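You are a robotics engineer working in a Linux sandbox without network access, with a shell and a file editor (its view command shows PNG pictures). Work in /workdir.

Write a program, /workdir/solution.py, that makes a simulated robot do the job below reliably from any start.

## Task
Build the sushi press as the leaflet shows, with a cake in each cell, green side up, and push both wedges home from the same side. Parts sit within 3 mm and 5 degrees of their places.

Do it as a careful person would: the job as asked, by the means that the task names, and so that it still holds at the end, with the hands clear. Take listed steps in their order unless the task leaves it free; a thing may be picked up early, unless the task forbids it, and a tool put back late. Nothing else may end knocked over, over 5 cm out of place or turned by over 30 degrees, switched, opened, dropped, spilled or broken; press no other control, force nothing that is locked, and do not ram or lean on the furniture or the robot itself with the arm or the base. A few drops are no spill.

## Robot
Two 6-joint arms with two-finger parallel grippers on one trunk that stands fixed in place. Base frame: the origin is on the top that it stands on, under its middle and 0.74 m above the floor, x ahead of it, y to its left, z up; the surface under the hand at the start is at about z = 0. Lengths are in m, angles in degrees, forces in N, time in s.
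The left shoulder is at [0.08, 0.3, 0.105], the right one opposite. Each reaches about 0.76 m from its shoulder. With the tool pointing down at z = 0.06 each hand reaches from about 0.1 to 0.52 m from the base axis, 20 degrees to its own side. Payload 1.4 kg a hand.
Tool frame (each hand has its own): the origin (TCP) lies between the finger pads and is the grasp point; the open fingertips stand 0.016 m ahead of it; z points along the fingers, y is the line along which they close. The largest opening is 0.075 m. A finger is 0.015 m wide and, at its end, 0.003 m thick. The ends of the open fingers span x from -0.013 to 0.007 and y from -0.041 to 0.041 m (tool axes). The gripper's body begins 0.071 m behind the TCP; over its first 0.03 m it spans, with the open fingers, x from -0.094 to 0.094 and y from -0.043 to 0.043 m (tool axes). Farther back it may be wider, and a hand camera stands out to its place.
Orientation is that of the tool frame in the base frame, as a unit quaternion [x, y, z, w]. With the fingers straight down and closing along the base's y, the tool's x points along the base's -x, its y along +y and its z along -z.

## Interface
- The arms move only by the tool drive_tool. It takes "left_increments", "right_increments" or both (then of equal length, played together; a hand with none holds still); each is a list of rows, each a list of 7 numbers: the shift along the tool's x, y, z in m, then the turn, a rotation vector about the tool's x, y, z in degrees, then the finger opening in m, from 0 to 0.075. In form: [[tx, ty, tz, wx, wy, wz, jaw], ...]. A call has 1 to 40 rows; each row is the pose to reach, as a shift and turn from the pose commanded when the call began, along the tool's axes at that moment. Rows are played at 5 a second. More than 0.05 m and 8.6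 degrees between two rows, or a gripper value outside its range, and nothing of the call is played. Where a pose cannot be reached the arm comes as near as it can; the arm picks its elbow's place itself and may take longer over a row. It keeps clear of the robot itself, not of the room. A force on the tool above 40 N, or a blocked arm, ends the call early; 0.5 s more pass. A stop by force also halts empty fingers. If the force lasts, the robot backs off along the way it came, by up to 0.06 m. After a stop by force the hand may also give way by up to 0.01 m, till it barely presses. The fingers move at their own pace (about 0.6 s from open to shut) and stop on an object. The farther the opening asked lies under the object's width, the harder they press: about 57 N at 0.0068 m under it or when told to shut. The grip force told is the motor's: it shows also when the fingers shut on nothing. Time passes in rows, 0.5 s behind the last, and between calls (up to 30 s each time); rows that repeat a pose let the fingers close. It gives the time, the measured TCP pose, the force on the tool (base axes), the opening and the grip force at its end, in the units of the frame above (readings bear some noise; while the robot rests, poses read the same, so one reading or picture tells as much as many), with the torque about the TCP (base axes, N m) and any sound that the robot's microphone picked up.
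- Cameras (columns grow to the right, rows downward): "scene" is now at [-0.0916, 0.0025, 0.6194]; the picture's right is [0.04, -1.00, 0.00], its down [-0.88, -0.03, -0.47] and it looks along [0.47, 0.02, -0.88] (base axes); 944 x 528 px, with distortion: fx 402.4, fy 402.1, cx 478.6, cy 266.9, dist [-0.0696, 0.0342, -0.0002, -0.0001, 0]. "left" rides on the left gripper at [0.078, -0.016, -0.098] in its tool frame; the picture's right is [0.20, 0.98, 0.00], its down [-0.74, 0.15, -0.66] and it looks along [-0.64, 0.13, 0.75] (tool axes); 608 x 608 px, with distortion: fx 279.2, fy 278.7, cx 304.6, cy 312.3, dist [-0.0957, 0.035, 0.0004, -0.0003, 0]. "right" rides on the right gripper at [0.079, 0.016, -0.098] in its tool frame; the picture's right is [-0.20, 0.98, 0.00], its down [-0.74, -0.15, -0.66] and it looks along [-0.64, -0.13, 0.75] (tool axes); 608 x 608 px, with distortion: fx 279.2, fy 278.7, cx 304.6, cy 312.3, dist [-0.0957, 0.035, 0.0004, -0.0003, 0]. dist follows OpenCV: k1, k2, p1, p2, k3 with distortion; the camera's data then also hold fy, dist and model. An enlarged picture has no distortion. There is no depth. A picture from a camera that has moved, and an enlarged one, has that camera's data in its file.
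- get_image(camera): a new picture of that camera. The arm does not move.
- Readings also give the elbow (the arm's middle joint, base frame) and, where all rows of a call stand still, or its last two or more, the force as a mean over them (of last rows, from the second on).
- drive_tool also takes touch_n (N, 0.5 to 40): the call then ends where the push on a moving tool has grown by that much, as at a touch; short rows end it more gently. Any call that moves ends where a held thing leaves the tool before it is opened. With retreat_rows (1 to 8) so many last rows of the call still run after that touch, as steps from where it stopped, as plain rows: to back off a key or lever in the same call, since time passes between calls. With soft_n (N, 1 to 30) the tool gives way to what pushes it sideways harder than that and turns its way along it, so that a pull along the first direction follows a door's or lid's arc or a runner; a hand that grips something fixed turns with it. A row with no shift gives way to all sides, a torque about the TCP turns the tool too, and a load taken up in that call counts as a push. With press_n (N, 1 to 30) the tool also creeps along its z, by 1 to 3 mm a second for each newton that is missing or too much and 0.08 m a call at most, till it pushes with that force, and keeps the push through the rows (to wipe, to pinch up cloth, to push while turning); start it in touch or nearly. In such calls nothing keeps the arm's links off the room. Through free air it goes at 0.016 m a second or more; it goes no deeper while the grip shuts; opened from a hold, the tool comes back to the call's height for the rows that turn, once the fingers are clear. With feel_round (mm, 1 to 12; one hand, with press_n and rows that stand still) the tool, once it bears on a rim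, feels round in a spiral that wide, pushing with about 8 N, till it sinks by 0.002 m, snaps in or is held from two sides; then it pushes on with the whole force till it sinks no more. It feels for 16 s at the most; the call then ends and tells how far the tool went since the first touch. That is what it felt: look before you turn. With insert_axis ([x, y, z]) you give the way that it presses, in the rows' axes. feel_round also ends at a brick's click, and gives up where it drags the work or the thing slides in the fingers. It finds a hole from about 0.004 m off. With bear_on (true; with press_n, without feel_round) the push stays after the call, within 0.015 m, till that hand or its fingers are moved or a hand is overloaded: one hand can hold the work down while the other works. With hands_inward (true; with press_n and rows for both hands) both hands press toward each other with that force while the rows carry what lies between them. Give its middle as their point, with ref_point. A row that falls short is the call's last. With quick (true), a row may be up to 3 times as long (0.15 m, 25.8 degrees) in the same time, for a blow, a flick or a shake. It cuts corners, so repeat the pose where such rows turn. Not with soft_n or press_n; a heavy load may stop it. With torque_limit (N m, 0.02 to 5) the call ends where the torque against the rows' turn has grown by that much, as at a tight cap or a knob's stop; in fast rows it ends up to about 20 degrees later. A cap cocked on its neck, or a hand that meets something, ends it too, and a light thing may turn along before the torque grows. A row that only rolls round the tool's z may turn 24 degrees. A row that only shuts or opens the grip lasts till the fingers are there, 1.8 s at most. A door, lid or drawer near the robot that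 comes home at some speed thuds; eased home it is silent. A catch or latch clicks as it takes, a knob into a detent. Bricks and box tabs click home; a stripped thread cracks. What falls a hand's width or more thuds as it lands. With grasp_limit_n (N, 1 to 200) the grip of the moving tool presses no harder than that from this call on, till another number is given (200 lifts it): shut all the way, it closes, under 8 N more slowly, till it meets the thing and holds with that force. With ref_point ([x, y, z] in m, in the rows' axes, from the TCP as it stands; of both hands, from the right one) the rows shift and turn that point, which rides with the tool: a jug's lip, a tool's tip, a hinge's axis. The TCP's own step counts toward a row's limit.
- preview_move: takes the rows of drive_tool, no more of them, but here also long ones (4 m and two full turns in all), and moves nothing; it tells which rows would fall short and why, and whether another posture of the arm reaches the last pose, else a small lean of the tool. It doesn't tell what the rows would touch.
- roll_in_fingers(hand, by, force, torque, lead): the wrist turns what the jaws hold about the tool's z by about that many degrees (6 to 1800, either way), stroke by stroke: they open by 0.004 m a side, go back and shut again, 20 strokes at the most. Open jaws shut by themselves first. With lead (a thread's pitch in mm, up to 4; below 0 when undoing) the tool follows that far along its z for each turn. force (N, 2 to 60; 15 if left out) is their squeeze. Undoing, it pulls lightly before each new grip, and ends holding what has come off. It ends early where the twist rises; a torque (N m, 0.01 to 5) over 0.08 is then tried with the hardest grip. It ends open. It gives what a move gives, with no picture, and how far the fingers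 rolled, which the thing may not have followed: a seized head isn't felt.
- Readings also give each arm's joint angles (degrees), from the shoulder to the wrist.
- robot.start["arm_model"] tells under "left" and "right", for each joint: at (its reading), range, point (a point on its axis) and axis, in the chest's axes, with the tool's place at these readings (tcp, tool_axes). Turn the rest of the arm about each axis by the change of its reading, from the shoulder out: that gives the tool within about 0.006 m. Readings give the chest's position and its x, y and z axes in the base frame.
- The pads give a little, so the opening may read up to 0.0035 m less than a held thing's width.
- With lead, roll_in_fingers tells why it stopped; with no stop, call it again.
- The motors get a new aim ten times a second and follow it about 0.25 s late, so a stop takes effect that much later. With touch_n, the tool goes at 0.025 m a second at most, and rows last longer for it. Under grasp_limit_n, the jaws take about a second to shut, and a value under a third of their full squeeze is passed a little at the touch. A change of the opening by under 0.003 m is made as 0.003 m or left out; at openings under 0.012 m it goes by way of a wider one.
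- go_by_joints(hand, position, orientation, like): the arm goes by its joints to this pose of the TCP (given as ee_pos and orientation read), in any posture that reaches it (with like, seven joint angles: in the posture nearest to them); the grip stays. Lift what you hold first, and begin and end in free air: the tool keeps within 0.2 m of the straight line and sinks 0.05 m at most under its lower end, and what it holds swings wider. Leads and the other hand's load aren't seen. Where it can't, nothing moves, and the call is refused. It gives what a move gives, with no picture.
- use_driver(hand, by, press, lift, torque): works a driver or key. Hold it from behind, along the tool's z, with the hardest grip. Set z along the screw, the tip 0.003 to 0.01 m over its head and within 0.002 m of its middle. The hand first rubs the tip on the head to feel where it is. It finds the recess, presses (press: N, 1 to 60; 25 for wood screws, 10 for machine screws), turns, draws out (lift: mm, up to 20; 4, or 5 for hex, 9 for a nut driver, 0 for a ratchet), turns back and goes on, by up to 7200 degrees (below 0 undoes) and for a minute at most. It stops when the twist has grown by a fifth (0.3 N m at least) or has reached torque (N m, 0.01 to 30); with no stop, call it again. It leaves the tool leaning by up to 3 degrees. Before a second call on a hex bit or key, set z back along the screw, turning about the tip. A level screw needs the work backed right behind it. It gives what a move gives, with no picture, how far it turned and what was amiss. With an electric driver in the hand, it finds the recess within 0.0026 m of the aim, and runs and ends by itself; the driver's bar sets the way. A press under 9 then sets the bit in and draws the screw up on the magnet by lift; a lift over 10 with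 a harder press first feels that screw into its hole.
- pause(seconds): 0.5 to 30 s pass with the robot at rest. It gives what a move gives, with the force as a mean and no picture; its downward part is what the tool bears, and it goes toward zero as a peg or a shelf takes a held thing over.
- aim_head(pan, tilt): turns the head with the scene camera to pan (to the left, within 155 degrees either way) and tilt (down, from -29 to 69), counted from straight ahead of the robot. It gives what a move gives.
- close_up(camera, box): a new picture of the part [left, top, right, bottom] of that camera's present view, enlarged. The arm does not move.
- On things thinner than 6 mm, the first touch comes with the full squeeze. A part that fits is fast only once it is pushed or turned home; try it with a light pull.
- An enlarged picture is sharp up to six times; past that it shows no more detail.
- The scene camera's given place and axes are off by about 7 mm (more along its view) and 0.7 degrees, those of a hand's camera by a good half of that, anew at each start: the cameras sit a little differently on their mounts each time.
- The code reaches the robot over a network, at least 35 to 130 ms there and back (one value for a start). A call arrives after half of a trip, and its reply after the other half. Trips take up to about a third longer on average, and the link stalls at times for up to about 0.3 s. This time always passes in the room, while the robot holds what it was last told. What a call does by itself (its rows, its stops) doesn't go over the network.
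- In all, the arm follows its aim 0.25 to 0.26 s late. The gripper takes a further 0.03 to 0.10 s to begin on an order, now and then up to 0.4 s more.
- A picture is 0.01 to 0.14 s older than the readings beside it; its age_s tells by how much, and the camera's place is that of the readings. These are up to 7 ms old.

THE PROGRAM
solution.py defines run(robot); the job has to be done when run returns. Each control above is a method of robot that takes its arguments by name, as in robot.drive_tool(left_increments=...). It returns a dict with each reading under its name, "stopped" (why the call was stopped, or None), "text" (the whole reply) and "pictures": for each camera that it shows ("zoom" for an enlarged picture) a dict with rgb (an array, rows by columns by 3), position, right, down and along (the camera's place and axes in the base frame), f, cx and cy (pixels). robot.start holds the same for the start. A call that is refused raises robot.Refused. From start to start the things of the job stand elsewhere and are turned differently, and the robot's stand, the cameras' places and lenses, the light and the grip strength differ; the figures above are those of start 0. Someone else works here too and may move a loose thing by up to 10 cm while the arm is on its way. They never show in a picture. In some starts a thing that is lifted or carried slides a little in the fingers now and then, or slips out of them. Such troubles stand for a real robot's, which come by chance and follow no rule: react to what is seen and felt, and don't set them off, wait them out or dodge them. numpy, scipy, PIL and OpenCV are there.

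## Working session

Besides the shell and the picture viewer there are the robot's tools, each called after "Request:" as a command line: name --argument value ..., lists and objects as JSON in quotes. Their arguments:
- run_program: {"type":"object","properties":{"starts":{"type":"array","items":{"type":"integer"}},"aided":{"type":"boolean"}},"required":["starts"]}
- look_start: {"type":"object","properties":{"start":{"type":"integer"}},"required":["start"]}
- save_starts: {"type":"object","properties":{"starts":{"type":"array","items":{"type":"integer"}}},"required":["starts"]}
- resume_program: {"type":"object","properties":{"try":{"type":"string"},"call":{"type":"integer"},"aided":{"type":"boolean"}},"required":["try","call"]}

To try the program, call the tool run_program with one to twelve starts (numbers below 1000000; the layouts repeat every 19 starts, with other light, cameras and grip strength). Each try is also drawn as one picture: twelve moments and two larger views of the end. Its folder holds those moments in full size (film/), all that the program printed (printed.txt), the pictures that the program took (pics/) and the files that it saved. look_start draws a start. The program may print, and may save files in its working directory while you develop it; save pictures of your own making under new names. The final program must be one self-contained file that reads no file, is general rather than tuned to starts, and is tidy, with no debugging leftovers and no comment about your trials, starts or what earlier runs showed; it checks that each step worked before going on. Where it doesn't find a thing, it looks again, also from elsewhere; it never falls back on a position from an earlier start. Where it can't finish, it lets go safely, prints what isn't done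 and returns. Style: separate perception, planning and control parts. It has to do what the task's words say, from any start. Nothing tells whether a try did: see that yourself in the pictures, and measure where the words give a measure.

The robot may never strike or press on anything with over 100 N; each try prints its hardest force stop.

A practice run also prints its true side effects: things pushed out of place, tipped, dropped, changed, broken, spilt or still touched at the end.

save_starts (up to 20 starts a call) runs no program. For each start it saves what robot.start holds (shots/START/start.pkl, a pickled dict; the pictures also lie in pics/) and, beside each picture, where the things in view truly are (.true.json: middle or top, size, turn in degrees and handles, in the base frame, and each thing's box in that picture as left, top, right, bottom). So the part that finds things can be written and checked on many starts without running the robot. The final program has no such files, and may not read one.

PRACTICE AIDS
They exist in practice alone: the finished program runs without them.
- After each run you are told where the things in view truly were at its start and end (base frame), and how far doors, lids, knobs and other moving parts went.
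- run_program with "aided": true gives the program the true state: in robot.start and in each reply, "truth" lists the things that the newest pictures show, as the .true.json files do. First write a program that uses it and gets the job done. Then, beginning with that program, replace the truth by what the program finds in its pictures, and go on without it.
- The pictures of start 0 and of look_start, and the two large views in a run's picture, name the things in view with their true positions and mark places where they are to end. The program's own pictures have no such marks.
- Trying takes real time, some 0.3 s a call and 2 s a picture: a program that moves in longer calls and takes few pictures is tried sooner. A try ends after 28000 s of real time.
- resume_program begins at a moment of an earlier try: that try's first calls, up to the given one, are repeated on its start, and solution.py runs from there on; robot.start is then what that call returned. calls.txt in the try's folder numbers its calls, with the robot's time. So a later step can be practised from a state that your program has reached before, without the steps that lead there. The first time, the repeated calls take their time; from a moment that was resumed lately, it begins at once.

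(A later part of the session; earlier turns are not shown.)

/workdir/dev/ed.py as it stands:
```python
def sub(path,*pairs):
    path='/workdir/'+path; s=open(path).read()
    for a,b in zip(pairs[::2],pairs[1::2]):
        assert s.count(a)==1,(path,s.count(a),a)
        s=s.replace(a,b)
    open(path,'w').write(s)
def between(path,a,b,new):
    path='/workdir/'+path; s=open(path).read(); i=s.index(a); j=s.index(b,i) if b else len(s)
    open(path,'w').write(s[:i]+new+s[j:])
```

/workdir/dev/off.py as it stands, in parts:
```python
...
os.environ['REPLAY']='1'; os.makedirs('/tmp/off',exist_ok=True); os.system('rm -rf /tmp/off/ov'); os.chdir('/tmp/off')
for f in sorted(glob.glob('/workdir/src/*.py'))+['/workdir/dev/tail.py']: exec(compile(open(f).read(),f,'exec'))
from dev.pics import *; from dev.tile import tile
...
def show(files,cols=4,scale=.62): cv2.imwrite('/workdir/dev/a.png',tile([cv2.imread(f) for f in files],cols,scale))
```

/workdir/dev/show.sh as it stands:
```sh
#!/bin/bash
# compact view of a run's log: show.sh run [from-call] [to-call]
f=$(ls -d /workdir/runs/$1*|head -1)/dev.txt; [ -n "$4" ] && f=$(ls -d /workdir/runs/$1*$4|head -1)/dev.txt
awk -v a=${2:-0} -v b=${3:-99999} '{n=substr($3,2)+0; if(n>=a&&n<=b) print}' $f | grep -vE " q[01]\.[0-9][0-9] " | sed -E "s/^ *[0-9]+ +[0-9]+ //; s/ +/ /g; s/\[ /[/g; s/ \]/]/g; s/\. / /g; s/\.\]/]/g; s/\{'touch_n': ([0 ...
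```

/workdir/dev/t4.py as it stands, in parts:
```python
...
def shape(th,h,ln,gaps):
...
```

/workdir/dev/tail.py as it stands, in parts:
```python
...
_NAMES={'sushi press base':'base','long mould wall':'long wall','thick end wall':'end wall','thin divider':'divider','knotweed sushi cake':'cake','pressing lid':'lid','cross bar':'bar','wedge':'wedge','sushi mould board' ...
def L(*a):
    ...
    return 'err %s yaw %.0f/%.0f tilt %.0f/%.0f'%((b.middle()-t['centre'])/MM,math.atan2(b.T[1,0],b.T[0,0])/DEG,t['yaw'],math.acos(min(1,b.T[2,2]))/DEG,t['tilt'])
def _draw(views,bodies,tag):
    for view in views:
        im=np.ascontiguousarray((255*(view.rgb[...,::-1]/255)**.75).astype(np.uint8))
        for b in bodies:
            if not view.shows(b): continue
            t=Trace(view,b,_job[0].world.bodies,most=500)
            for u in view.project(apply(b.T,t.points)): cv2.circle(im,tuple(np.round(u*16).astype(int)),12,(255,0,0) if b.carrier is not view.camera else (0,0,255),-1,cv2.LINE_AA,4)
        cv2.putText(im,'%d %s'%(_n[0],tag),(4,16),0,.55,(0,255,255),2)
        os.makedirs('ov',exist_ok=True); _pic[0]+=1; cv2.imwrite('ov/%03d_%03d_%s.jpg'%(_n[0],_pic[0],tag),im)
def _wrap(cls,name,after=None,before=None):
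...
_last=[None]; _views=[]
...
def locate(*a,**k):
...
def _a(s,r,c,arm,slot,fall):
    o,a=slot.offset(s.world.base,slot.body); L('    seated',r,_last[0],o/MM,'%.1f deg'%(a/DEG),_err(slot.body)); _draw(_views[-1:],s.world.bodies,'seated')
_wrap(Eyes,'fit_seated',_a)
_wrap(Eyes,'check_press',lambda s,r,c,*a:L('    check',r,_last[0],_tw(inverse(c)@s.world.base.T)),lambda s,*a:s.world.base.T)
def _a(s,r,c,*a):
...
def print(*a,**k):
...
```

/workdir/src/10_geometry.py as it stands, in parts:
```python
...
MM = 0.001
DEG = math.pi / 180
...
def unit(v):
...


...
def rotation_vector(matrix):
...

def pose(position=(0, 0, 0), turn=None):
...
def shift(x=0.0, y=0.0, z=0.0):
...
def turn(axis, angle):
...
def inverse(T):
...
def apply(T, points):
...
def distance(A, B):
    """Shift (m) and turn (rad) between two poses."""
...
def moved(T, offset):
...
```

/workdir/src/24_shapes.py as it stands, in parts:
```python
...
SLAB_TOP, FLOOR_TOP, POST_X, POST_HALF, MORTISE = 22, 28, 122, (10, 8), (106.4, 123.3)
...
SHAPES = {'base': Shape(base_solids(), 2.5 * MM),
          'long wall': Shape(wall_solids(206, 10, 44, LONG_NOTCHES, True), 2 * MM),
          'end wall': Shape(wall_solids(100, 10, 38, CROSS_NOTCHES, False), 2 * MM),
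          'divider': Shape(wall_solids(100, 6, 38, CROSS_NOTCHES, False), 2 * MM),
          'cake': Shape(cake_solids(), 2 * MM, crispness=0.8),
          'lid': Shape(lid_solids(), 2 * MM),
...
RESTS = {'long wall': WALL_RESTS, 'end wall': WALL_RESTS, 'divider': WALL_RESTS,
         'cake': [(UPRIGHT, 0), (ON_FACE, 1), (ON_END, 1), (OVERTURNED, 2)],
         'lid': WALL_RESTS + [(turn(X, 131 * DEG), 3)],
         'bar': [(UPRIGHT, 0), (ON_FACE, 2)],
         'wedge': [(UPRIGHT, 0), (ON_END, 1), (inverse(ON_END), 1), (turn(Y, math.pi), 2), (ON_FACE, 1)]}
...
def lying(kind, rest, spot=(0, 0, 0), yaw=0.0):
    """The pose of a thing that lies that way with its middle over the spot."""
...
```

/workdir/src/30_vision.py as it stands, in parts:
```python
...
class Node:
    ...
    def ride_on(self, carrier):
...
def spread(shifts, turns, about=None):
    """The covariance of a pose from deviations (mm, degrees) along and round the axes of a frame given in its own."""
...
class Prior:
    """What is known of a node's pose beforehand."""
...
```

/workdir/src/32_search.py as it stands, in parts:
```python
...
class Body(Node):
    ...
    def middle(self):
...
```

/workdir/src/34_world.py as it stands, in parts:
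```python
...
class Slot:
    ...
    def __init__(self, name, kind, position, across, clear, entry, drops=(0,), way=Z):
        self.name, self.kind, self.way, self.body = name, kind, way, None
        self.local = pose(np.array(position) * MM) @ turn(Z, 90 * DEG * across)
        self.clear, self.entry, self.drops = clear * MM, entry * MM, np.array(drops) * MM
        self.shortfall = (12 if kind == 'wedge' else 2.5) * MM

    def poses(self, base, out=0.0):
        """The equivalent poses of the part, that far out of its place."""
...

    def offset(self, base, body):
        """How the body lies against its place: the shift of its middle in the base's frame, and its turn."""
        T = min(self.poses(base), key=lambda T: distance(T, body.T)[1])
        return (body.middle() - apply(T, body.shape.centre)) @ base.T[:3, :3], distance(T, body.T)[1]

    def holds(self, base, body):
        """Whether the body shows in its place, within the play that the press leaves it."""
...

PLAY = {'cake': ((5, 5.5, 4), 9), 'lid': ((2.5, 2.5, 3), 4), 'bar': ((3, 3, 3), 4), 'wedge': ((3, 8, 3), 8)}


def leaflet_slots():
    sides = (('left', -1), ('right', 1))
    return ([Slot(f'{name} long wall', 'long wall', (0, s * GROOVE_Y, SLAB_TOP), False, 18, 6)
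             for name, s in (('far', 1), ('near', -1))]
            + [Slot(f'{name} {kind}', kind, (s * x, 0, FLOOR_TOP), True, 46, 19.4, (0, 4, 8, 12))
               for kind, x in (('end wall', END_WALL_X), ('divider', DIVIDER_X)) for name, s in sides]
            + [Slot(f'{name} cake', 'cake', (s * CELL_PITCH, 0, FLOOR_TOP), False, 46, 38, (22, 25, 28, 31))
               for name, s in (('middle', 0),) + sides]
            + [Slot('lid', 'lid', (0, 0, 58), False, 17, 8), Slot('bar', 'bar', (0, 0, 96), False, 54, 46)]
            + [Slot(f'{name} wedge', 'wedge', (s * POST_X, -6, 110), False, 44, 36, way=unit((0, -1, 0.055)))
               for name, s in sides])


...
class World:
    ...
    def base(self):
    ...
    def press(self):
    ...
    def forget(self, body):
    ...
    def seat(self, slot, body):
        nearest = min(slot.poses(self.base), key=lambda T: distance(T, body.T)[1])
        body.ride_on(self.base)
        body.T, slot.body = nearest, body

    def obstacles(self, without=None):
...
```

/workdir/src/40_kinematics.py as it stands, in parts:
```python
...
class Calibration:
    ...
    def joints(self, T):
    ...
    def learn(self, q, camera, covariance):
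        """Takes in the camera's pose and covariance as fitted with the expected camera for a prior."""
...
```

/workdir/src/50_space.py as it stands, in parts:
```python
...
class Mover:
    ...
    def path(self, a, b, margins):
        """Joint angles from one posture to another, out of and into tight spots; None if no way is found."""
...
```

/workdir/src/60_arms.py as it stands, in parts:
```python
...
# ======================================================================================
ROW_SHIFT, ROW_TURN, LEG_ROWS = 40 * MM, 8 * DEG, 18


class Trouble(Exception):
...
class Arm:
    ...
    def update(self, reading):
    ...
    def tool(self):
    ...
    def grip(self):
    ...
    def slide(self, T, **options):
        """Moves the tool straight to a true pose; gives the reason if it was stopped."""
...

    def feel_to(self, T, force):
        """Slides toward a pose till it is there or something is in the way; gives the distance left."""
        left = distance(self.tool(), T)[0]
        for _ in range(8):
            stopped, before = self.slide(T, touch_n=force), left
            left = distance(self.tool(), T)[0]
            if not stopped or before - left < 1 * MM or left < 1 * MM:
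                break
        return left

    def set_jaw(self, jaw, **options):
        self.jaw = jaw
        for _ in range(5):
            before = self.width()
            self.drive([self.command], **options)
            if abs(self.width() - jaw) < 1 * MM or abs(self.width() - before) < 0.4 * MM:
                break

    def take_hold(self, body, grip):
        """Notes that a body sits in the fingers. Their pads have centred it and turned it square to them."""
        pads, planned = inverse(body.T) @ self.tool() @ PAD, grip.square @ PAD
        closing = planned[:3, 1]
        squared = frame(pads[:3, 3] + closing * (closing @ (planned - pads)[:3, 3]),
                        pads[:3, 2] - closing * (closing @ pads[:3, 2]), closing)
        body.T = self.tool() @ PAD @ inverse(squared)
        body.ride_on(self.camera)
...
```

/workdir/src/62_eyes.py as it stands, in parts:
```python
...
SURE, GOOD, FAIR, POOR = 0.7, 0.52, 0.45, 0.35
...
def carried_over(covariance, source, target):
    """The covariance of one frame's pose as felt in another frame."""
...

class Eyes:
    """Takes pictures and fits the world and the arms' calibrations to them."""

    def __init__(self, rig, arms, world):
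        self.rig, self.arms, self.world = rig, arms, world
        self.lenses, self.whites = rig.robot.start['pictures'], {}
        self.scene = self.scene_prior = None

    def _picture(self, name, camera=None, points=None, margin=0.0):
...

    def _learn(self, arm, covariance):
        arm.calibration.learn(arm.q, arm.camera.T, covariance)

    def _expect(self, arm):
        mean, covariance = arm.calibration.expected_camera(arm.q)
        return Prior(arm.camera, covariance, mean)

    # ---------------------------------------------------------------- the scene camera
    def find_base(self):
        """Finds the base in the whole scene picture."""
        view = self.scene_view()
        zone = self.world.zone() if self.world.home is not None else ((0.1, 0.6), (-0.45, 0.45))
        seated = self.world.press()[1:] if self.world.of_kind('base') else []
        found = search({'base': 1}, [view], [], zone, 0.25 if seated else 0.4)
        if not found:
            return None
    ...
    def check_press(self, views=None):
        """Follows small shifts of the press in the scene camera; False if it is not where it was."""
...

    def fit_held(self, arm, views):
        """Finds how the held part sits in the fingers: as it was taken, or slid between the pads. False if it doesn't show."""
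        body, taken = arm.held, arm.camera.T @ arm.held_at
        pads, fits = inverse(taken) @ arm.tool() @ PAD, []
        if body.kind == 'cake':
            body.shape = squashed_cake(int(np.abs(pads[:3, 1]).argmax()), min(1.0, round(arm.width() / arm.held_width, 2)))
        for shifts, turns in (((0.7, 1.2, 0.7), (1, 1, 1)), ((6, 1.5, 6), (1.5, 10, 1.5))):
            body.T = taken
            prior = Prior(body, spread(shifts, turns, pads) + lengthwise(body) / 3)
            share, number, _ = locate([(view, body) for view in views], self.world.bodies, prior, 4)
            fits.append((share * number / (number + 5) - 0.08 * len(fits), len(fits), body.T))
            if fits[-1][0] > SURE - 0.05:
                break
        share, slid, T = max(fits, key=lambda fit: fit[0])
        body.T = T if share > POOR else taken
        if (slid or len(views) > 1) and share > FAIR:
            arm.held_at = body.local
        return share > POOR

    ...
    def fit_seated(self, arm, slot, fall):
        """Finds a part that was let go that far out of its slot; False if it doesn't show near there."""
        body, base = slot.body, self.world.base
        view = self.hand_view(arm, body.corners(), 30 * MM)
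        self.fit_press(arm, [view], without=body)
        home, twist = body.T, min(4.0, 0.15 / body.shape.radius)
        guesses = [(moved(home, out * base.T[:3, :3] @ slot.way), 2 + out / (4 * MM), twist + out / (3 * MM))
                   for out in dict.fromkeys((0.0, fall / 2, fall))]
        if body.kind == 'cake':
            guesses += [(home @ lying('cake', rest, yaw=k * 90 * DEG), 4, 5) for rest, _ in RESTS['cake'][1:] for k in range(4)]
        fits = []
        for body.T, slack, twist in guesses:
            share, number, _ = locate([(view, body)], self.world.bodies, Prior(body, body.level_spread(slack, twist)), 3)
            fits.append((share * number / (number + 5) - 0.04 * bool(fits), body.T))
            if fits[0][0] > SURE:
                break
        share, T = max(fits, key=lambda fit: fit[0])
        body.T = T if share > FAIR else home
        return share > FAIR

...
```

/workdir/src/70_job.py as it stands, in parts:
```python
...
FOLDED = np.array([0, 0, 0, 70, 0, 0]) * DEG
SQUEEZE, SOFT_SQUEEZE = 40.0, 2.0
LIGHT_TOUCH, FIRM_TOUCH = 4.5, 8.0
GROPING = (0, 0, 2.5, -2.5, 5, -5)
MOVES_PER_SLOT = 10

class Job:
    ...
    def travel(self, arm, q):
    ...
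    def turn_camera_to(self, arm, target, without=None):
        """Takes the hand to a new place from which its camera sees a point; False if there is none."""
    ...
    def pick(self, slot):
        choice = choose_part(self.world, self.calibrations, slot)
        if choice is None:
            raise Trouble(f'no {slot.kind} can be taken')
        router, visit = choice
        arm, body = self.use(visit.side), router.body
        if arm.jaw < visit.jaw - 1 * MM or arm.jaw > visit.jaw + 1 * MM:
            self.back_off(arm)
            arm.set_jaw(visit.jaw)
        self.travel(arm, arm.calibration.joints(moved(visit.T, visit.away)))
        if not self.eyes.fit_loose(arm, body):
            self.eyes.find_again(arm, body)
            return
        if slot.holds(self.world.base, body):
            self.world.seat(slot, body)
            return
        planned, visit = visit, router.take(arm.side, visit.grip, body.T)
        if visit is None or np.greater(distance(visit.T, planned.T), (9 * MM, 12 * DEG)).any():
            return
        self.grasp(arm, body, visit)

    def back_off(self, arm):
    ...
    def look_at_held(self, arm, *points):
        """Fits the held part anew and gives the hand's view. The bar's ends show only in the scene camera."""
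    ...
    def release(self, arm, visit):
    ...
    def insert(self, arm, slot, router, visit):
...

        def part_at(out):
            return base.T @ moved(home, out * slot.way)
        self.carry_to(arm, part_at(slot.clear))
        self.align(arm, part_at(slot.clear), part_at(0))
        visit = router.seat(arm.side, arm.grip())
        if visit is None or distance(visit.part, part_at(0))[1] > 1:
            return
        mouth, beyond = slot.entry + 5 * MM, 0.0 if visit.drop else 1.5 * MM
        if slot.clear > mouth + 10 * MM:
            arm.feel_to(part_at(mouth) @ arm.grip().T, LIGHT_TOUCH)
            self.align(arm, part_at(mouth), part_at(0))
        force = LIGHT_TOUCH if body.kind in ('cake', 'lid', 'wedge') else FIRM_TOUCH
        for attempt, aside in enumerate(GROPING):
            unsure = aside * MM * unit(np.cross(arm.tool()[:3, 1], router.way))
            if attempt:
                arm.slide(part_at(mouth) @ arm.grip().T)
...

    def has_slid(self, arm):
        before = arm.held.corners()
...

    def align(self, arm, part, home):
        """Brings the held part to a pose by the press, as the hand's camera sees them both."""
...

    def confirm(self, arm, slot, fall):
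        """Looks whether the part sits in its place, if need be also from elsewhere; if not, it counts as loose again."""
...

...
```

View /workdir/dev/a.png

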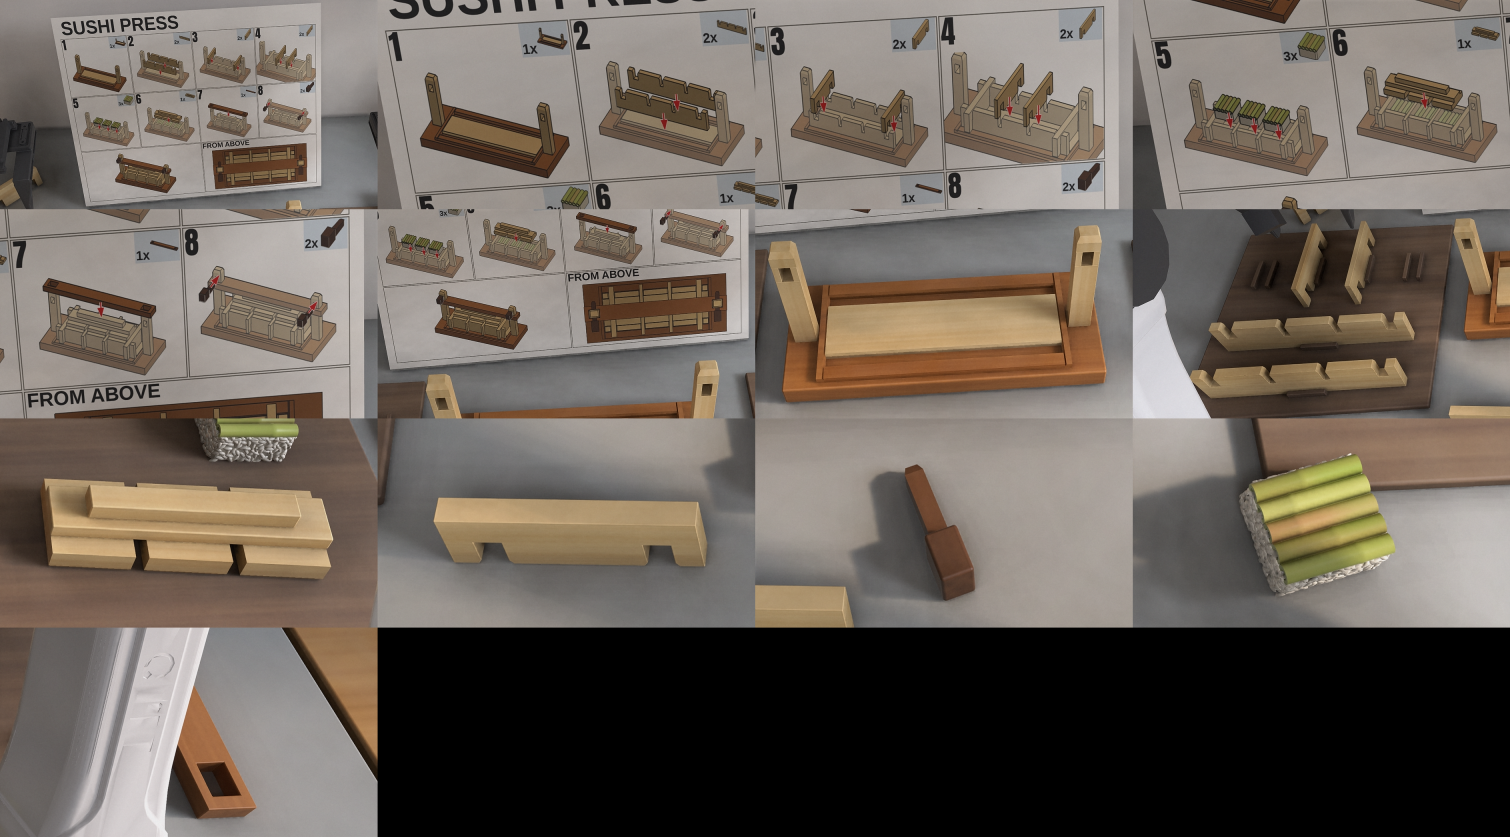

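```bash
cd /workdir && python3 - <<'EOF'
import cv2,numpy as np
im=cv2.imread('runs/002_start3/pics/006_zoom.png'); print(im.shape)
a=im[140:350,490:900]; b=im[180:370,120:400]
a=cv2.resize(a,None,fx=3.4,fy=3.4,interpolation=cv2.INTER_CUBIC); b=cv2.resize(b,None,fx=3.4,fy=3.4,interpolation=cv2.INTER_CUBIC)
out=np.zeros((a.shape[0]+b.shape[0],a.shape[1],3),np.uint8); out[:a.shape[0]]=a; out[a.shape[0]:,:b.shape[1]]=b
cv2.imwrite('dev/a.png',(255*(out/255)**.6).astype(np.uint8))
EOF
```

```text
(523, 944, 3)
```

View /workdir/dev/a.png

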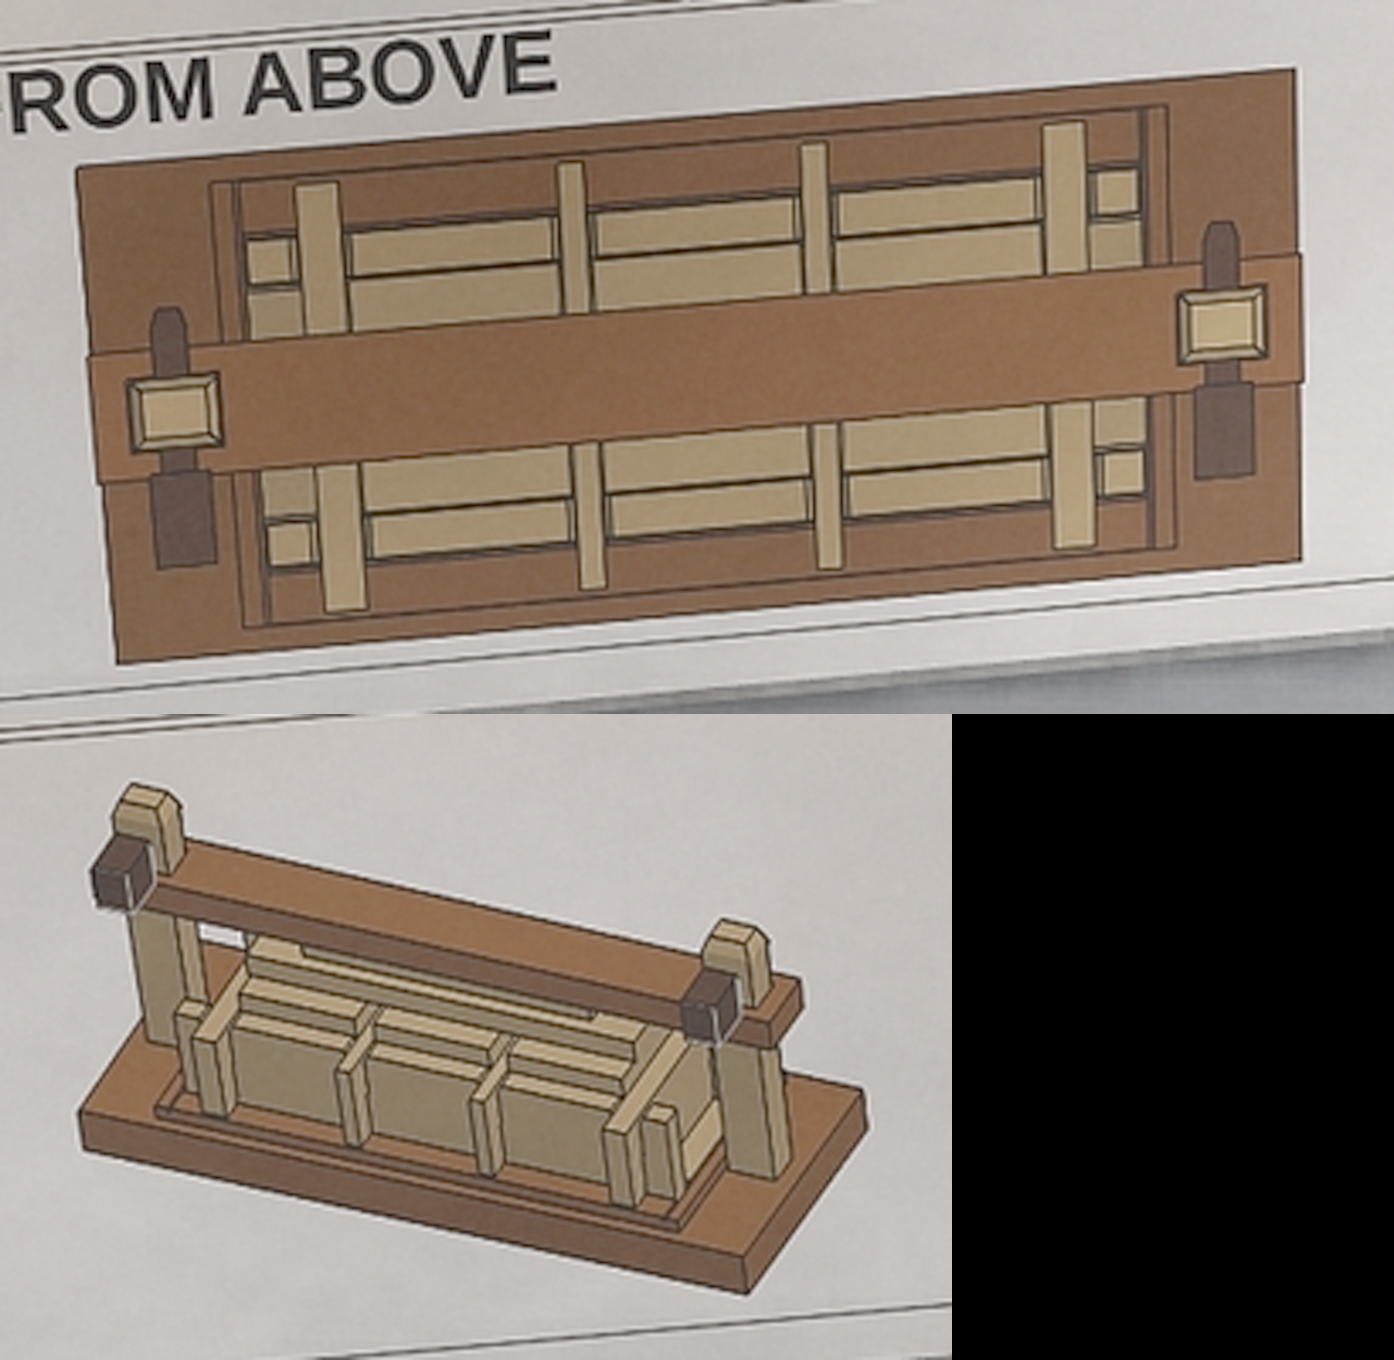

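```bash
cd /workdir
cat > /tmp/e.py <<'EOF'
import sys; sys.path.insert(0,'/workdir/dev')
from ed import *
between('src/60_arms.py','    def feel_to(','    def set_jaw(','''    def feel_to(self, T, force):
        """Slides toward a pose till it is there or something is in the way; gives the distance left.

        The joints' friction can feel like a touch, so after each stop it goes on more firmly.
        """
        left = distance(self.tool(), T)[0]
        for _ in range(8):
            stopped, before = self.slide(T, touch_n=force), left
            left = distance(self.tool(), T)[0]
            if not stopped or left < 1 * MM or (before - left < 1 * MM and force >= SURE_TOUCH):
                break
            force = min(1.6 * force, 1.4 * SURE_TOUCH)
        return left

    def nudge(self, T, direction):
        """Slides to a pose and corrects what friction leaves of the way in one direction."""
        goal = T
        for _ in range(8):
            self.slide(goal)
            error = (T - self.tool())[:3, 3] @ direction
            if abs(error) < 0.3 * MM:
                return
            goal = moved(goal, np.clip(0.7 * error, -1 * MM, 1 * MM) * direction)

''')
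sub('src/60_arms.py','''ROW_SHIFT, ROW_TURN, LEG_ROWS = 40 * MM, 8 * DEG, 18
''','''ROW_SHIFT, ROW_TURN, LEG_ROWS = 40 * MM, 8 * DEG, 18
LIGHT_TOUCH, FIRM_TOUCH, SURE_TOUCH = 5.0, 8.0, 12.0
''')
sub('src/34_world.py','''        self.name, self.kind, self.way, self.body = name, kind, way, None
''','''        self.name, self.kind, self.way, self.body, self.visit = name, kind, way, None, None
''','''        self.shortfall = (12 if kind == 'wedge' else 2.5) * MM
''','',"'wedge': ((3, 8, 3), 8)}","'wedge': ((1.5, 0.65, 1.5), 3.5)}",
'''(s * POST_X, -6, 110), False, 44, 36, way=unit((0, -1, 0.055)))''','''(s * POST_X, WEDGE_Y, 109.8), False, 46, 34, way=unit((0, -1, 0.06)))''',
'''

def leaflet_slots''','''# The wedges go 1.75 mm deeper than the leaflet draws them, so that their heavy heads cannot tip them over the bar's edge.
WEDGE_Y = -6 + 1.75


def leaflet_slots''',
'''    def offset(self, base, body):
        """How the body lies against its place: the shift of its middle in the base's frame, and its turn."""
        T = min(self.poses(base), key=lambda T: distance(T, body.T)[1])
''','''    def pose_for(self, base, body):
        return min(self.poses(base), key=lambda T: distance(T, body.T)[1])

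    def offset(self, base, body):
        """How the body lies against its place: the shift of its middle in the base's frame, and its turn."""
        T = self.pose_for(base, body)
''','''        nearest = min(slot.poses(self.base), key=lambda T: distance(T, body.T)[1])
        body.ride_on(self.base)
        body.T, slot.body = nearest, body
''','''        body.ride_on(self.base)
        body.T, slot.body = slot.pose_for(self.base, body), body
''')
sub('src/62_eyes.py','''    def fit_held(self''','''    def fit_pushed_press(self, arm, view):
        """The same for a press that the hand may have shifted or tilted, from which the arm must not learn."""
        prior, play = self._expect(arm), spread((1.5, 4, 0.5), (1.2, 0.2, 1.2))
        prior = Prior(arm.camera, prior.covariance + carried_over(play, self.world.base.T, arm.camera.T), arm.camera.T)
        return locate([(view, body) for body in self.world.press()], self.world.bodies, prior, 5)[0] > POOR

    def fit_held(self''')
between('src/62_eyes.py','        home, twist = body.T','        share, T = max(fits','''        home, fits = body.T, []
        for prior in seat_priors(slot, base, fall):
            body.T = prior.mean
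            share, number, _ = locate([(view, body)], self.world.bodies, prior, 3)
            fits.append((share * number / (number + 5) - 0.04 * bool(fits), body.T))
            if fits[0][0] > SURE and body.kind != 'wedge':
                break
''')
sub('src/62_eyes.py','''class Eyes:''','''def seat_priors(slot, base, fall):
    """The ways in which a part may lie after it was let go that far out of its slot, the right one first."""
    body, home = slot.body, slot.body.T
    if body.kind == 'wedge':
        tipped = home @ shift(y=-10.75 * MM) @ turn(X, 6 * DEG) @ shift(y=7 * MM)
        return [Prior(body, spread((0.7, slack, 0.25), (tilt, 1, 1.5)), T)
                for T, slack, tilt in ((home, 2.5, 0.4), (tipped, 4, 1.2), (tipped @ shift(y=-10 * MM), 7, 3))]
    twist = min(4.0, 0.15 / body.shape.radius)
    priors = [Prior(body, spread(2 + out / (4 * MM), twist + out / (3 * MM), pose(body.shape.centre)), moved(home, out * base.T[:3, 2]))
              for out in dict.fromkeys((0.0, fall / 2, fall))]
    if body.kind == 'cake':
        priors += [Prior(body, spread(4, 5, pose(body.shape.centre)), home @ lying('cake', rest, yaw=k * 90 * DEG))
                   for rest, _ in RESTS['cake'][1:] for k in range(4)]
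    return priors


class Eyes:''')
J='src/70_job.py'
sub(J,'''LIGHT_TOUCH, FIRM_TOUCH = 4.5, 8.0
''','')
between(J,'        mouth, beyond = slot.entry','    def has_slid','''        mouth = slot.entry + 5 * MM
        if slot.clear > mouth + 10 * MM:
            arm.feel_to(part_at(mouth) @ arm.grip().T, LIGHT_TOUCH)
            self.align(arm, part_at(mouth), part_at(0))
        for attempt, aside in enumerate(GROPING):
            unsure = aside * (0.6 if body.kind == 'wedge' else 1) * MM * unit(np.cross(arm.tool()[:3, 1], router.way))
            if attempt:
                arm.slide(part_at(mouth) @ arm.grip().T)
                self.eyes.check_press()
                self.align(arm, moved(part_at(mouth), unsure), part_at(0))
            if body.kind == 'wedge':
                entered = self.thread(arm, moved(part_at(slot.entry - 8 * MM), unsure), part_at(0))
            else:
                entered = self.lower(arm, moved(part_at(visit.drop), unsure), not visit.drop)
            if body.kind == 'cake' and self.has_slid(arm):
                print(f'The {slot.name} has slid in the fingers.')
                break
            if entered:
                self.release(arm, visit)
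                self.world.seat(slot, body)
                slot.visit = visit
                self.confirm(arm, slot)
                return
            print(f'The {slot.name} stuck short of its place.')
        arm.slide(moved(arm.tool(), (part_at(slot.clear) - body.T)[:3, 3]))

    def lower(self, arm, part, to_rest):
        """Lowers the held part to a pose, and a little beyond if it is to come to rest there; False if it sticks."""
        beyond = 1.5 * MM * to_rest
        force = LIGHT_TOUCH if arm.held.kind in ('cake', 'lid') else FIRM_TOUCH
        arm.feel_to(moved(part, -beyond * Z) @ arm.grip().T, force)
        return arm.held.T[2, 3] - part[2, 3] < 2.5 * MM

    def thread(self, arm, begun, home):
        """Puts a wedge's tip into its post and pushes it on; False if the tip missed. The light press yields to a miss unfelt."""
        arm.feel_to(begun @ arm.grip().T, LIGHT_TOUCH)
        seen = self.eyes.fit_pushed_press(arm, self.look_at_held(arm, apply(home, arm.held.shape.corners)))
        if not seen or (inverse(arm.held.T) @ begun)[1, 3] > 4.5 * MM:
            return False
        arm.feel_to(home @ arm.grip().T, LIGHT_TOUCH)
        arm.nudge(home @ arm.grip().T, home[:3, 1])
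        return True

''')
between(J,'    def confirm(','    # ------','''    def inspect(self, arm, slot):
        """Fits a part that was let go in its slot, if need be also from elsewhere; False if it doesn't show."""
        body, seen = slot.body, False
        for attempt in range(3):
            self.world.seat(slot, body)
            if not attempt or self.turn_camera_to(arm, body.middle() + body.shape.centre[2] * Z, body):
                seen = self.eyes.fit_seated(arm, slot, slot.visit.drop)
            if seen and (attempt or body.kind == 'wedge' or slot.holds(self.world.base, body)):
                break
        return seen

    def confirm(self, arm, slot):
        """Looks whether the part sits in its place; if not, it counts as loose again."""
        body, seen = slot.body, self.inspect(arm, slot)
        for _ in range(TRIMS if body.kind == 'wedge' else 0):
            if seen and not slot.holds(self.world.base, body):
                self.trim(arm, slot)
                seen = self.inspect(arm, slot)
        if seen and slot.holds(self.world.base, body):
            self.world.seat(slot, body)
            return
        print(f'The {slot.name} does not sit in its place.')
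        slot.body = None
        body.ride_on(None)
        if not seen:
            self.world.forget(body)

    def trim(self, arm, slot):
        """Takes a wedge that is in its post by the head again, and moves it to its depth."""
        body, visit = slot.body, slot.visit
        taking, home = body.T @ visit.grip.T, slot.pose_for(self.world.base, body)
        self.hover(arm, taking, visit)
        arm.feel_to(taking, LIGHT_TOUCH)
        arm.set_jaw(0.0, grasp_limit_n=TRIM_SQUEEZE)
        depth = (inverse(home) @ body.T)[1, 3]
        level = turn(X, -rotation_vector((inverse(home) @ body.T)[:3, :3])[0])
        arm.nudge(home @ level @ shift(y=-depth) @ inverse(home) @ arm.tool(), home[:3, 1])
        arm.set_jaw(visit.jaw)
        arm.slide(moved(arm.tool(), visit.away))
        self.eyes.check_press()

    def hover(self, arm, T, visit):
        """Brings the hand, opened as for the visit, to where it would set out for a pose."""
        if abs(arm.jaw - visit.jaw) > 1 * MM:
            self.back_off(arm)
            arm.set_jaw(visit.jaw)
        if distance(arm.tool(), moved(T, visit.away))[0] > 20 * MM or distance(arm.tool(), T)[1] > 10 * DEG:
            self.travel(arm, arm.calibration.joints(moved(T, visit.away)))
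        else:
            arm.slide(moved(T, visit.away))

''')
sub(J,'''        if arm.jaw < visit.jaw - 1 * MM or arm.jaw > visit.jaw + 1 * MM:
            self.back_off(arm)
            arm.set_jaw(visit.jaw)
        self.travel(arm, arm.calibration.joints(moved(visit.T, visit.away)))
''','''        self.hover(arm, visit.T, visit)
''','''SQUEEZE, SOFT_SQUEEZE = 40.0, 2.0''','''SQUEEZE, TRIM_SQUEEZE, SOFT_SQUEEZE = 40.0, 15.0, 2.0''','''MOVES_PER_SLOT = 10''','''MOVES_PER_SLOT, TRIMS = 10, 6''',
'''        if slot.holds(self.world.base, body):
            self.world.seat(slot, body)
            return
        planned''','''        if body.kind != 'wedge' and slot.holds(self.world.base, body):
            self.world.seat(slot, body)
            return
        planned''')
sub('dev/tail.py','''_wrap(Eyes,'check_press\'''','''_wrap(Eyes,'fit_pushed_press',lambda s,r,c,arm,view:(L('    pushed',r,_last[0],'wedge by',(arm.held.middle()-c)/MM),_draw([view],s.world.bodies,'pushed')),lambda s,arm,view:arm.held.middle())
_wrap(Arm,'nudge',lambda s,r,c,T,d:L('    nudge calls',_n[0]-c,(s.tool()[:3,3]-T[:3,3])/MM),lambda s,*a:_n[0])
_wrap(Eyes,'check_press\'''',"L('    seated',r,_last[0],o/MM,","L('    seated',r,_last[0],o/MM,_true_off(slot,s.world),",
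'''def _draw(''','''def _true_off(slot,w):
    ts=[t for t in _truth[0] if _NAMES.get(t['name'])==slot.kind]; bs=[t for t in _truth[0] if t['name']=='sushi press base']
    if not ts or not bs: return ''
    c=np.array(bs[0]['centre'])*(1,1,0); B=max((pose(c)@turn(Z,bs[0]['yaw']*DEG+k) for k in (0,math.pi)),key=lambda T:T[0,1])
    o=min((apply(inverse(B),t['centre'])-apply(slot.local,SHAPES[slot.kind].centre) for t in ts),key=np.linalg.norm)
    return 'TRUE %s'%(o/MM)
def _draw(''')
EOF
python3 /tmp/e.py && cat > dev/patch.py <<'EOF'
for s,t in zip(job.world.slots,leaflet_slots()):
    b=s.body; s.__dict__.update(t.__dict__); s.body=b
EOF
echo "/workdir/runs/022_start1 430" > dev/resume.txt; ./mk.sh src/*.py dev/tail.py && python3 -c "import solution"
```

```text
(no output)
```

Request:
resume_program --try "022_start1" --call 430 --aided true

```text
start 1: the program ran to its end; ended at 1139 s after 125 calls; force stops 0; side effects: none; picture: runs/024_start1/film.png
truly, at the start (base frame, m): sushi press base middle [0.325, 0.01, 0.07], turned -90.0 degrees; long mould wall middle [0.22, 0.307, 0.03], turned -92.0 degrees; thick end wall middle [0.415, 0.505, 0.019], turned -35.0 degrees; thin divider middle [0.38, 0.331, 0.027], turned -2.0 degrees; long mould wall middle [0.278, 0.305, 0.03], turned -92.0 degrees; thick end wall middle [0.479, 0.363, 0.024], turned 174.0 degrees; thin divider middle [0.377, 0.271, 0.027], turned -2.0 degrees; knotweed sushi cake middle [0.215, 0.049, 0.015], turned 142.0 degrees; knotweed sushi cake middle [0.088, -0.145, 0.015], turned -53.0 degrees; knotweed sushi cake middle [0.239, -0.373, 0.023], turned -69.0 degrees; pressing lid middle [0.317, -0.224, 0.027], turned 51.0 degrees; cross bar middle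 [0.206, -0.491, 0.007], turned -162.0 degrees; wedge middle [0.463, -0.3, 0.018], turned -38.0 degrees; wedge middle [0.431, -0.103, 0.01], turned 165.0 degrees; sushi mould board middle [0.32, 0.303, 0.008], turned -92.0 degrees; sushi cake board middle [0.315, -0.292, 0.004], turned -90.0 degrees
truly, at the end (base frame, m): sushi press base middle [0.325, 0.01, 0.07], turned -90.0 degrees; long mould wall middle [0.357, 0.009, 0.044], turned 90.0 degrees; thick end wall middle [0.324, 0.096, 0.047], turned 180.0 degrees; thin divider middle [0.324, -0.019, 0.047], turned 0.0 degrees; long mould wall middle [0.291, 0.009, 0.044], turned 90.0 degrees; thick end wall middle [0.324, -0.077, 0.047], turned 180.0 degrees; thin divider middle [0.324, 0.037, 0.047], turned 0.0 degrees; pressing lid middle [0.325, 0.008, 0.077], turned 90.0 degrees; cross bar middle [0.325, 0.01, 0.103], turned -90.0 degrees; wedge middle [0.32, -0.112, 0.12], turned -90.0 degrees; wedge middle [0.317, 0.132, 0.121], turned -88.0 degrees; blue tea bowl middle [-0.023, -0.72, 0.023], turned -90.0 degrees; blue tea bowl middle [0.073, -0.688, 0.023], turned -90.0 degrees; side-handled teapot middle [0.028, -0.803, 0.031], turned -90.0 degrees; ringed tea tray middle [0.2, -0.795, 0.006], turned -90.0 degrees; teapot lid middle [-0.027, -0.905, 0.014], turned -90.0 degrees
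The press is built.
```

```bash
cd /workdir && W=150 dev/show.sh 024 0 900 | grep -vE "check" | sed "s/'//g; s/stopped in row.*/STOP/" | head -120
```

```text
#430 PICK left wedge left w14 tilt 29 cam-low jaw 26 g0.7 c0.3 drop None at [438 -79.1 22.1] 
#437 loose wedge True 0.71/226 moved [1.1 -0.7 0.2 -0.1 -1.7 -0.1] cam [0.9 -0.1 0.7 0.1 0.1 0] err [0.3 -0.5 0.1] yaw 165/165 tilt 1/0
#439 drive left 4 [11.6 -0.2 20.9] T5 F [1.3 -2 0] w 32.3 STOP
#440 drive left 3 [7.8 -0.4 13.5] T8 F [-4.3 3.9 -0.5] w 32.3 
#440 feel_to left 1.0 [-0.2 0.3 0.9] 0.6 deg
#441 drive left 2 [2.1 0.1 4] T5 F [-3.7 2.3 -0.3] w 32.3 STOP
#442 drive left 2 [1.5 -0.6 0.6] T8 F [2.2 -0.5 0.3] w 32.3 
#442 feel_to left 0.9 [-0.6 0.1 -0.7] 0.3 deg
#444 shut {grasp_limit_n: 40.0} w 13.2 N 37.5
#446 held True 0.74/87 moved [0.7 -0.4 0.1 -0.2 0 -0.9] w 13.2 err [0.8 -0.7 -1.2] yaw 166/166 tilt 1/0
#447 PUT left w14 tilt 30 cam-low jaw 24 g0.0 c0.4 drop 0.0 at [294.4 130.4 131.5]
#452 held True 0.74/83 moved [-0.2 0.1 0.5 -0.1 -0.5 0.2] w 13.2 err [0.1 -1.4 -0.5] yaw -90/-91 tilt 0/1
#452 press left True 0.52/463 cam moved [0.1 0.2 1.2 0.1 -0.1 -0.3]
#453 drive left 2 [0.7 -0.3 -1.4] T8 F [-0.1 1.3 -0.7] w 13.2 
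#453 feel_to left 0.7 [0.1 -0.1 -0.7] 0.3 deg
#454 drive left 4 [-16.9 0.7 10.2] T5 F [-1.2 0.5 -0.5] w 13.2 
#454 feel_to left 1.7 [0.3 1.5 -0.7] 0.6 deg
#455 held True 0.76/77 moved [0 0 0.1 0 -0.1 0] w 13.2 err [1.2 0 -0.7] yaw -89/-90 tilt 0/1
#455 pushed True 0.55/348 wedge by [-0.3 -1.1 -0.1]
#456 drive left 5 [-22.1 0.8 13.3] T5 F [-0.5 -0.1 0.1] w 13.2 
#456 feel_to left 1.6 [-1.3 0.6 -0.6] 0.7 deg
#462 nudge calls 6 [0.2 0.5 0]
#465 press left True 0.62/529 cam moved [-0.9 -0.3 -0.8 0 -0.1 0.1]
#465 seated True 0.79/164 [0.2 -2.2 0.9] TRUE [0 -2.8 1.3] 6.0 deg err [-0.2 -2.1 -0.4] yaw -90/-90 tilt 6/6
#467 drive left 5 [15.1 -1.5 22.6] T5 F [0.9 -0.5 0.2] w 24.1 
#467 feel_to left 1.8 [-1.3 -0.7 1] 0.5 deg
#469 shut {grasp_limit_n: 15.0} w 13.9 N 9.4
#477 nudge calls 8 [0.4 -0.3 -0.4]
#481 press left True 0.61/493 cam moved [0.5 0 0.3 -0.1 0.3 0]
#481 seated True 0.31/200 [0.3 0.2 -0.1] TRUE [0 -0.8 0.3] 0.7 deg err [0.1 -2.1 -0.4] yaw -89/-90 tilt 0/0
#481 PICK right wedge right w14 tilt 15 cam-low jaw 32 g1.2 c0.6 drop None at [455.1 -326 28.7] 
#491 loose wedge True 0.81/208 moved [-7.6 -0.5 6.6 -0.5 -0.1 0.1] cam [-1.5 -0.1 0.4 0.1 -0.1 0] err [2.1 -1.2 -0.6] yaw -38/-38 tilt 0/0
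#491 PICK right wedge right w14 tilt 15 cam-low jaw 32 g0.7 c0.2 drop None at [450 -320.3 29.7] 
#493 loose wedge True 0.77/220 moved [-0.7 0.2 0.3 0.1 0 0.1] cam [0 -0.2 -0.1 0 0 0.1] err [1.6 -0.6 -0.3] yaw -38/-38 tilt 0/0
#495 drive right 4 [6.5 0 22.2] T5 F [0.5 -0.6 1.1] w 31.4 
#495 feel_to left 2.1 [0.2 1.9 1.1] 0.2 deg
#496 drive right 2 [1.3 -0.1 3.9] T5 F [-0.1 -0.5 -0.2] w 31.4 
#496 feel_to left 1.9 [0 1.1 1.6] 0.1 deg
#498 shut {grasp_limit_n: 40.0} w 13.2 N 40.2
#500 held True 0.83/95 moved [-0.6 -0.2 0.4 0.3 0.3 0.3] w 13.2 err [2.5 -1.2 -0.8] yaw -39/-39 tilt 0/1
#501 PUT right w14 tilt 15 cam-low jaw 24 g0.0 c0.4 drop 0.0 at [296.2 -113.8 132.7]
#506 held True 0.82/94 moved [0.1 0.1 -0.4 0.2 0.6 0] w 13.2 err [1.1 -1 0] yaw -90/-90 tilt 1/0
#506 press right True 0.63/498 cam moved [-0.8 0.4 -3 0.1 0 0.2]
#507 drive right 2 [-2 0 3] T8 F [0.6 0.7 0.3] w 13.2 
#507 feel_to left 0.7 [-0.6 0.4 -0.1] 0.3 deg
#508 held True 0.82/108 moved [0 0 0 0.1 -0.1 0] w 13.2 err [-1.1 -1.6 1.3] yaw -90/-90 tilt 0/1
#508 press right True 0.60/476 cam moved [0.2 0 0 0 0 0]
#509 drive right 2 [-0.1 -0.3 0] T8 F [-0.5 0.8 0.1] w 13.2 
#509 feel_to left 0.9 [-0.6 0.6 -0.1] 0.3 deg
#510 drive right 4 [-19.1 -1.3 6.6] T5 F [-0.1 -1.3 -1] w 13.2 
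#510 feel_to left 1.5 [-1.1 -0.6 0.8] 0.5 deg
#511 held True 0.79/97 moved [0.1 0 -0.1 -0.2 -0.1 0] w 13.2 err [0.1 -2.8 1.1] yaw -90/-90 tilt 0/1
#511 pushed True 0.63/410 wedge by [-1.7 1 0.7]
#512 drive right 5 [-24.8 -1.5 8.8] T5 F [-1.7 -0.8 1.4] w 13.2 
#512 feel_to left 2.0 [-1.7 -0.9 0.7] 0.2 deg
#520 nudge calls 8 [2.2 0.7 0.2]
#523 press right True 0.61/657 cam moved [-0.9 -0.6 -1.2 -0.1 0.1 0.3]
#523 seated True 0.27/206 [-0.6 1.8 0.1] TRUE [-1 2.2 0.3] 0.9 deg err [-0.6 -2.2 -0.1] yaw -91/-90 tilt 1/0
#525 drive right 5 [7.4 0 25.7] T5 F [0.2 0.2 0.3] w 24.1 
#525 feel_to left 2.7 [2.5 0.1 0.9] 0.4 deg
#527 shut {grasp_limit_n: 15.0} w 19.8 N 10.5
#535 nudge calls 8 [0.1 0.8 0.2]
#539 press right True 0.59/599 cam moved [0.2 0.1 -0.1 -0.2 0.1 -0.2]
#539 seated True 0.27/203 [-0.8 1.8 0.1] TRUE [-1 1.2 0.3] 0.8 deg err [0.3 -2.1 -0.1] yaw -91/-90 tilt 0/0
#541 drive right 5 [6.9 -0.1 25.9] T5 F [1.3 0.8 -0.3] w 23.8 
#541 feel_to left 2.9 [-2.6 -1.4 0.2] 0.6 deg
#543 shut {grasp_limit_n: 15.0} w 13.5 N 10.8
#548 nudge calls 5 [-0.1 0.3 -0.3]
#552 press right True 0.55/645 cam moved [0 -0.1 -0.3 0.1 0.1 0]
#552 seated True 0.29/207 [-0.4 0 0.1] TRUE [0 -0.8 0.3] 0.5 deg err [0.5 -1.4 -0.2] yaw -90/-90 tilt 0/0
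#555 !! The press is built.
#555 end
```

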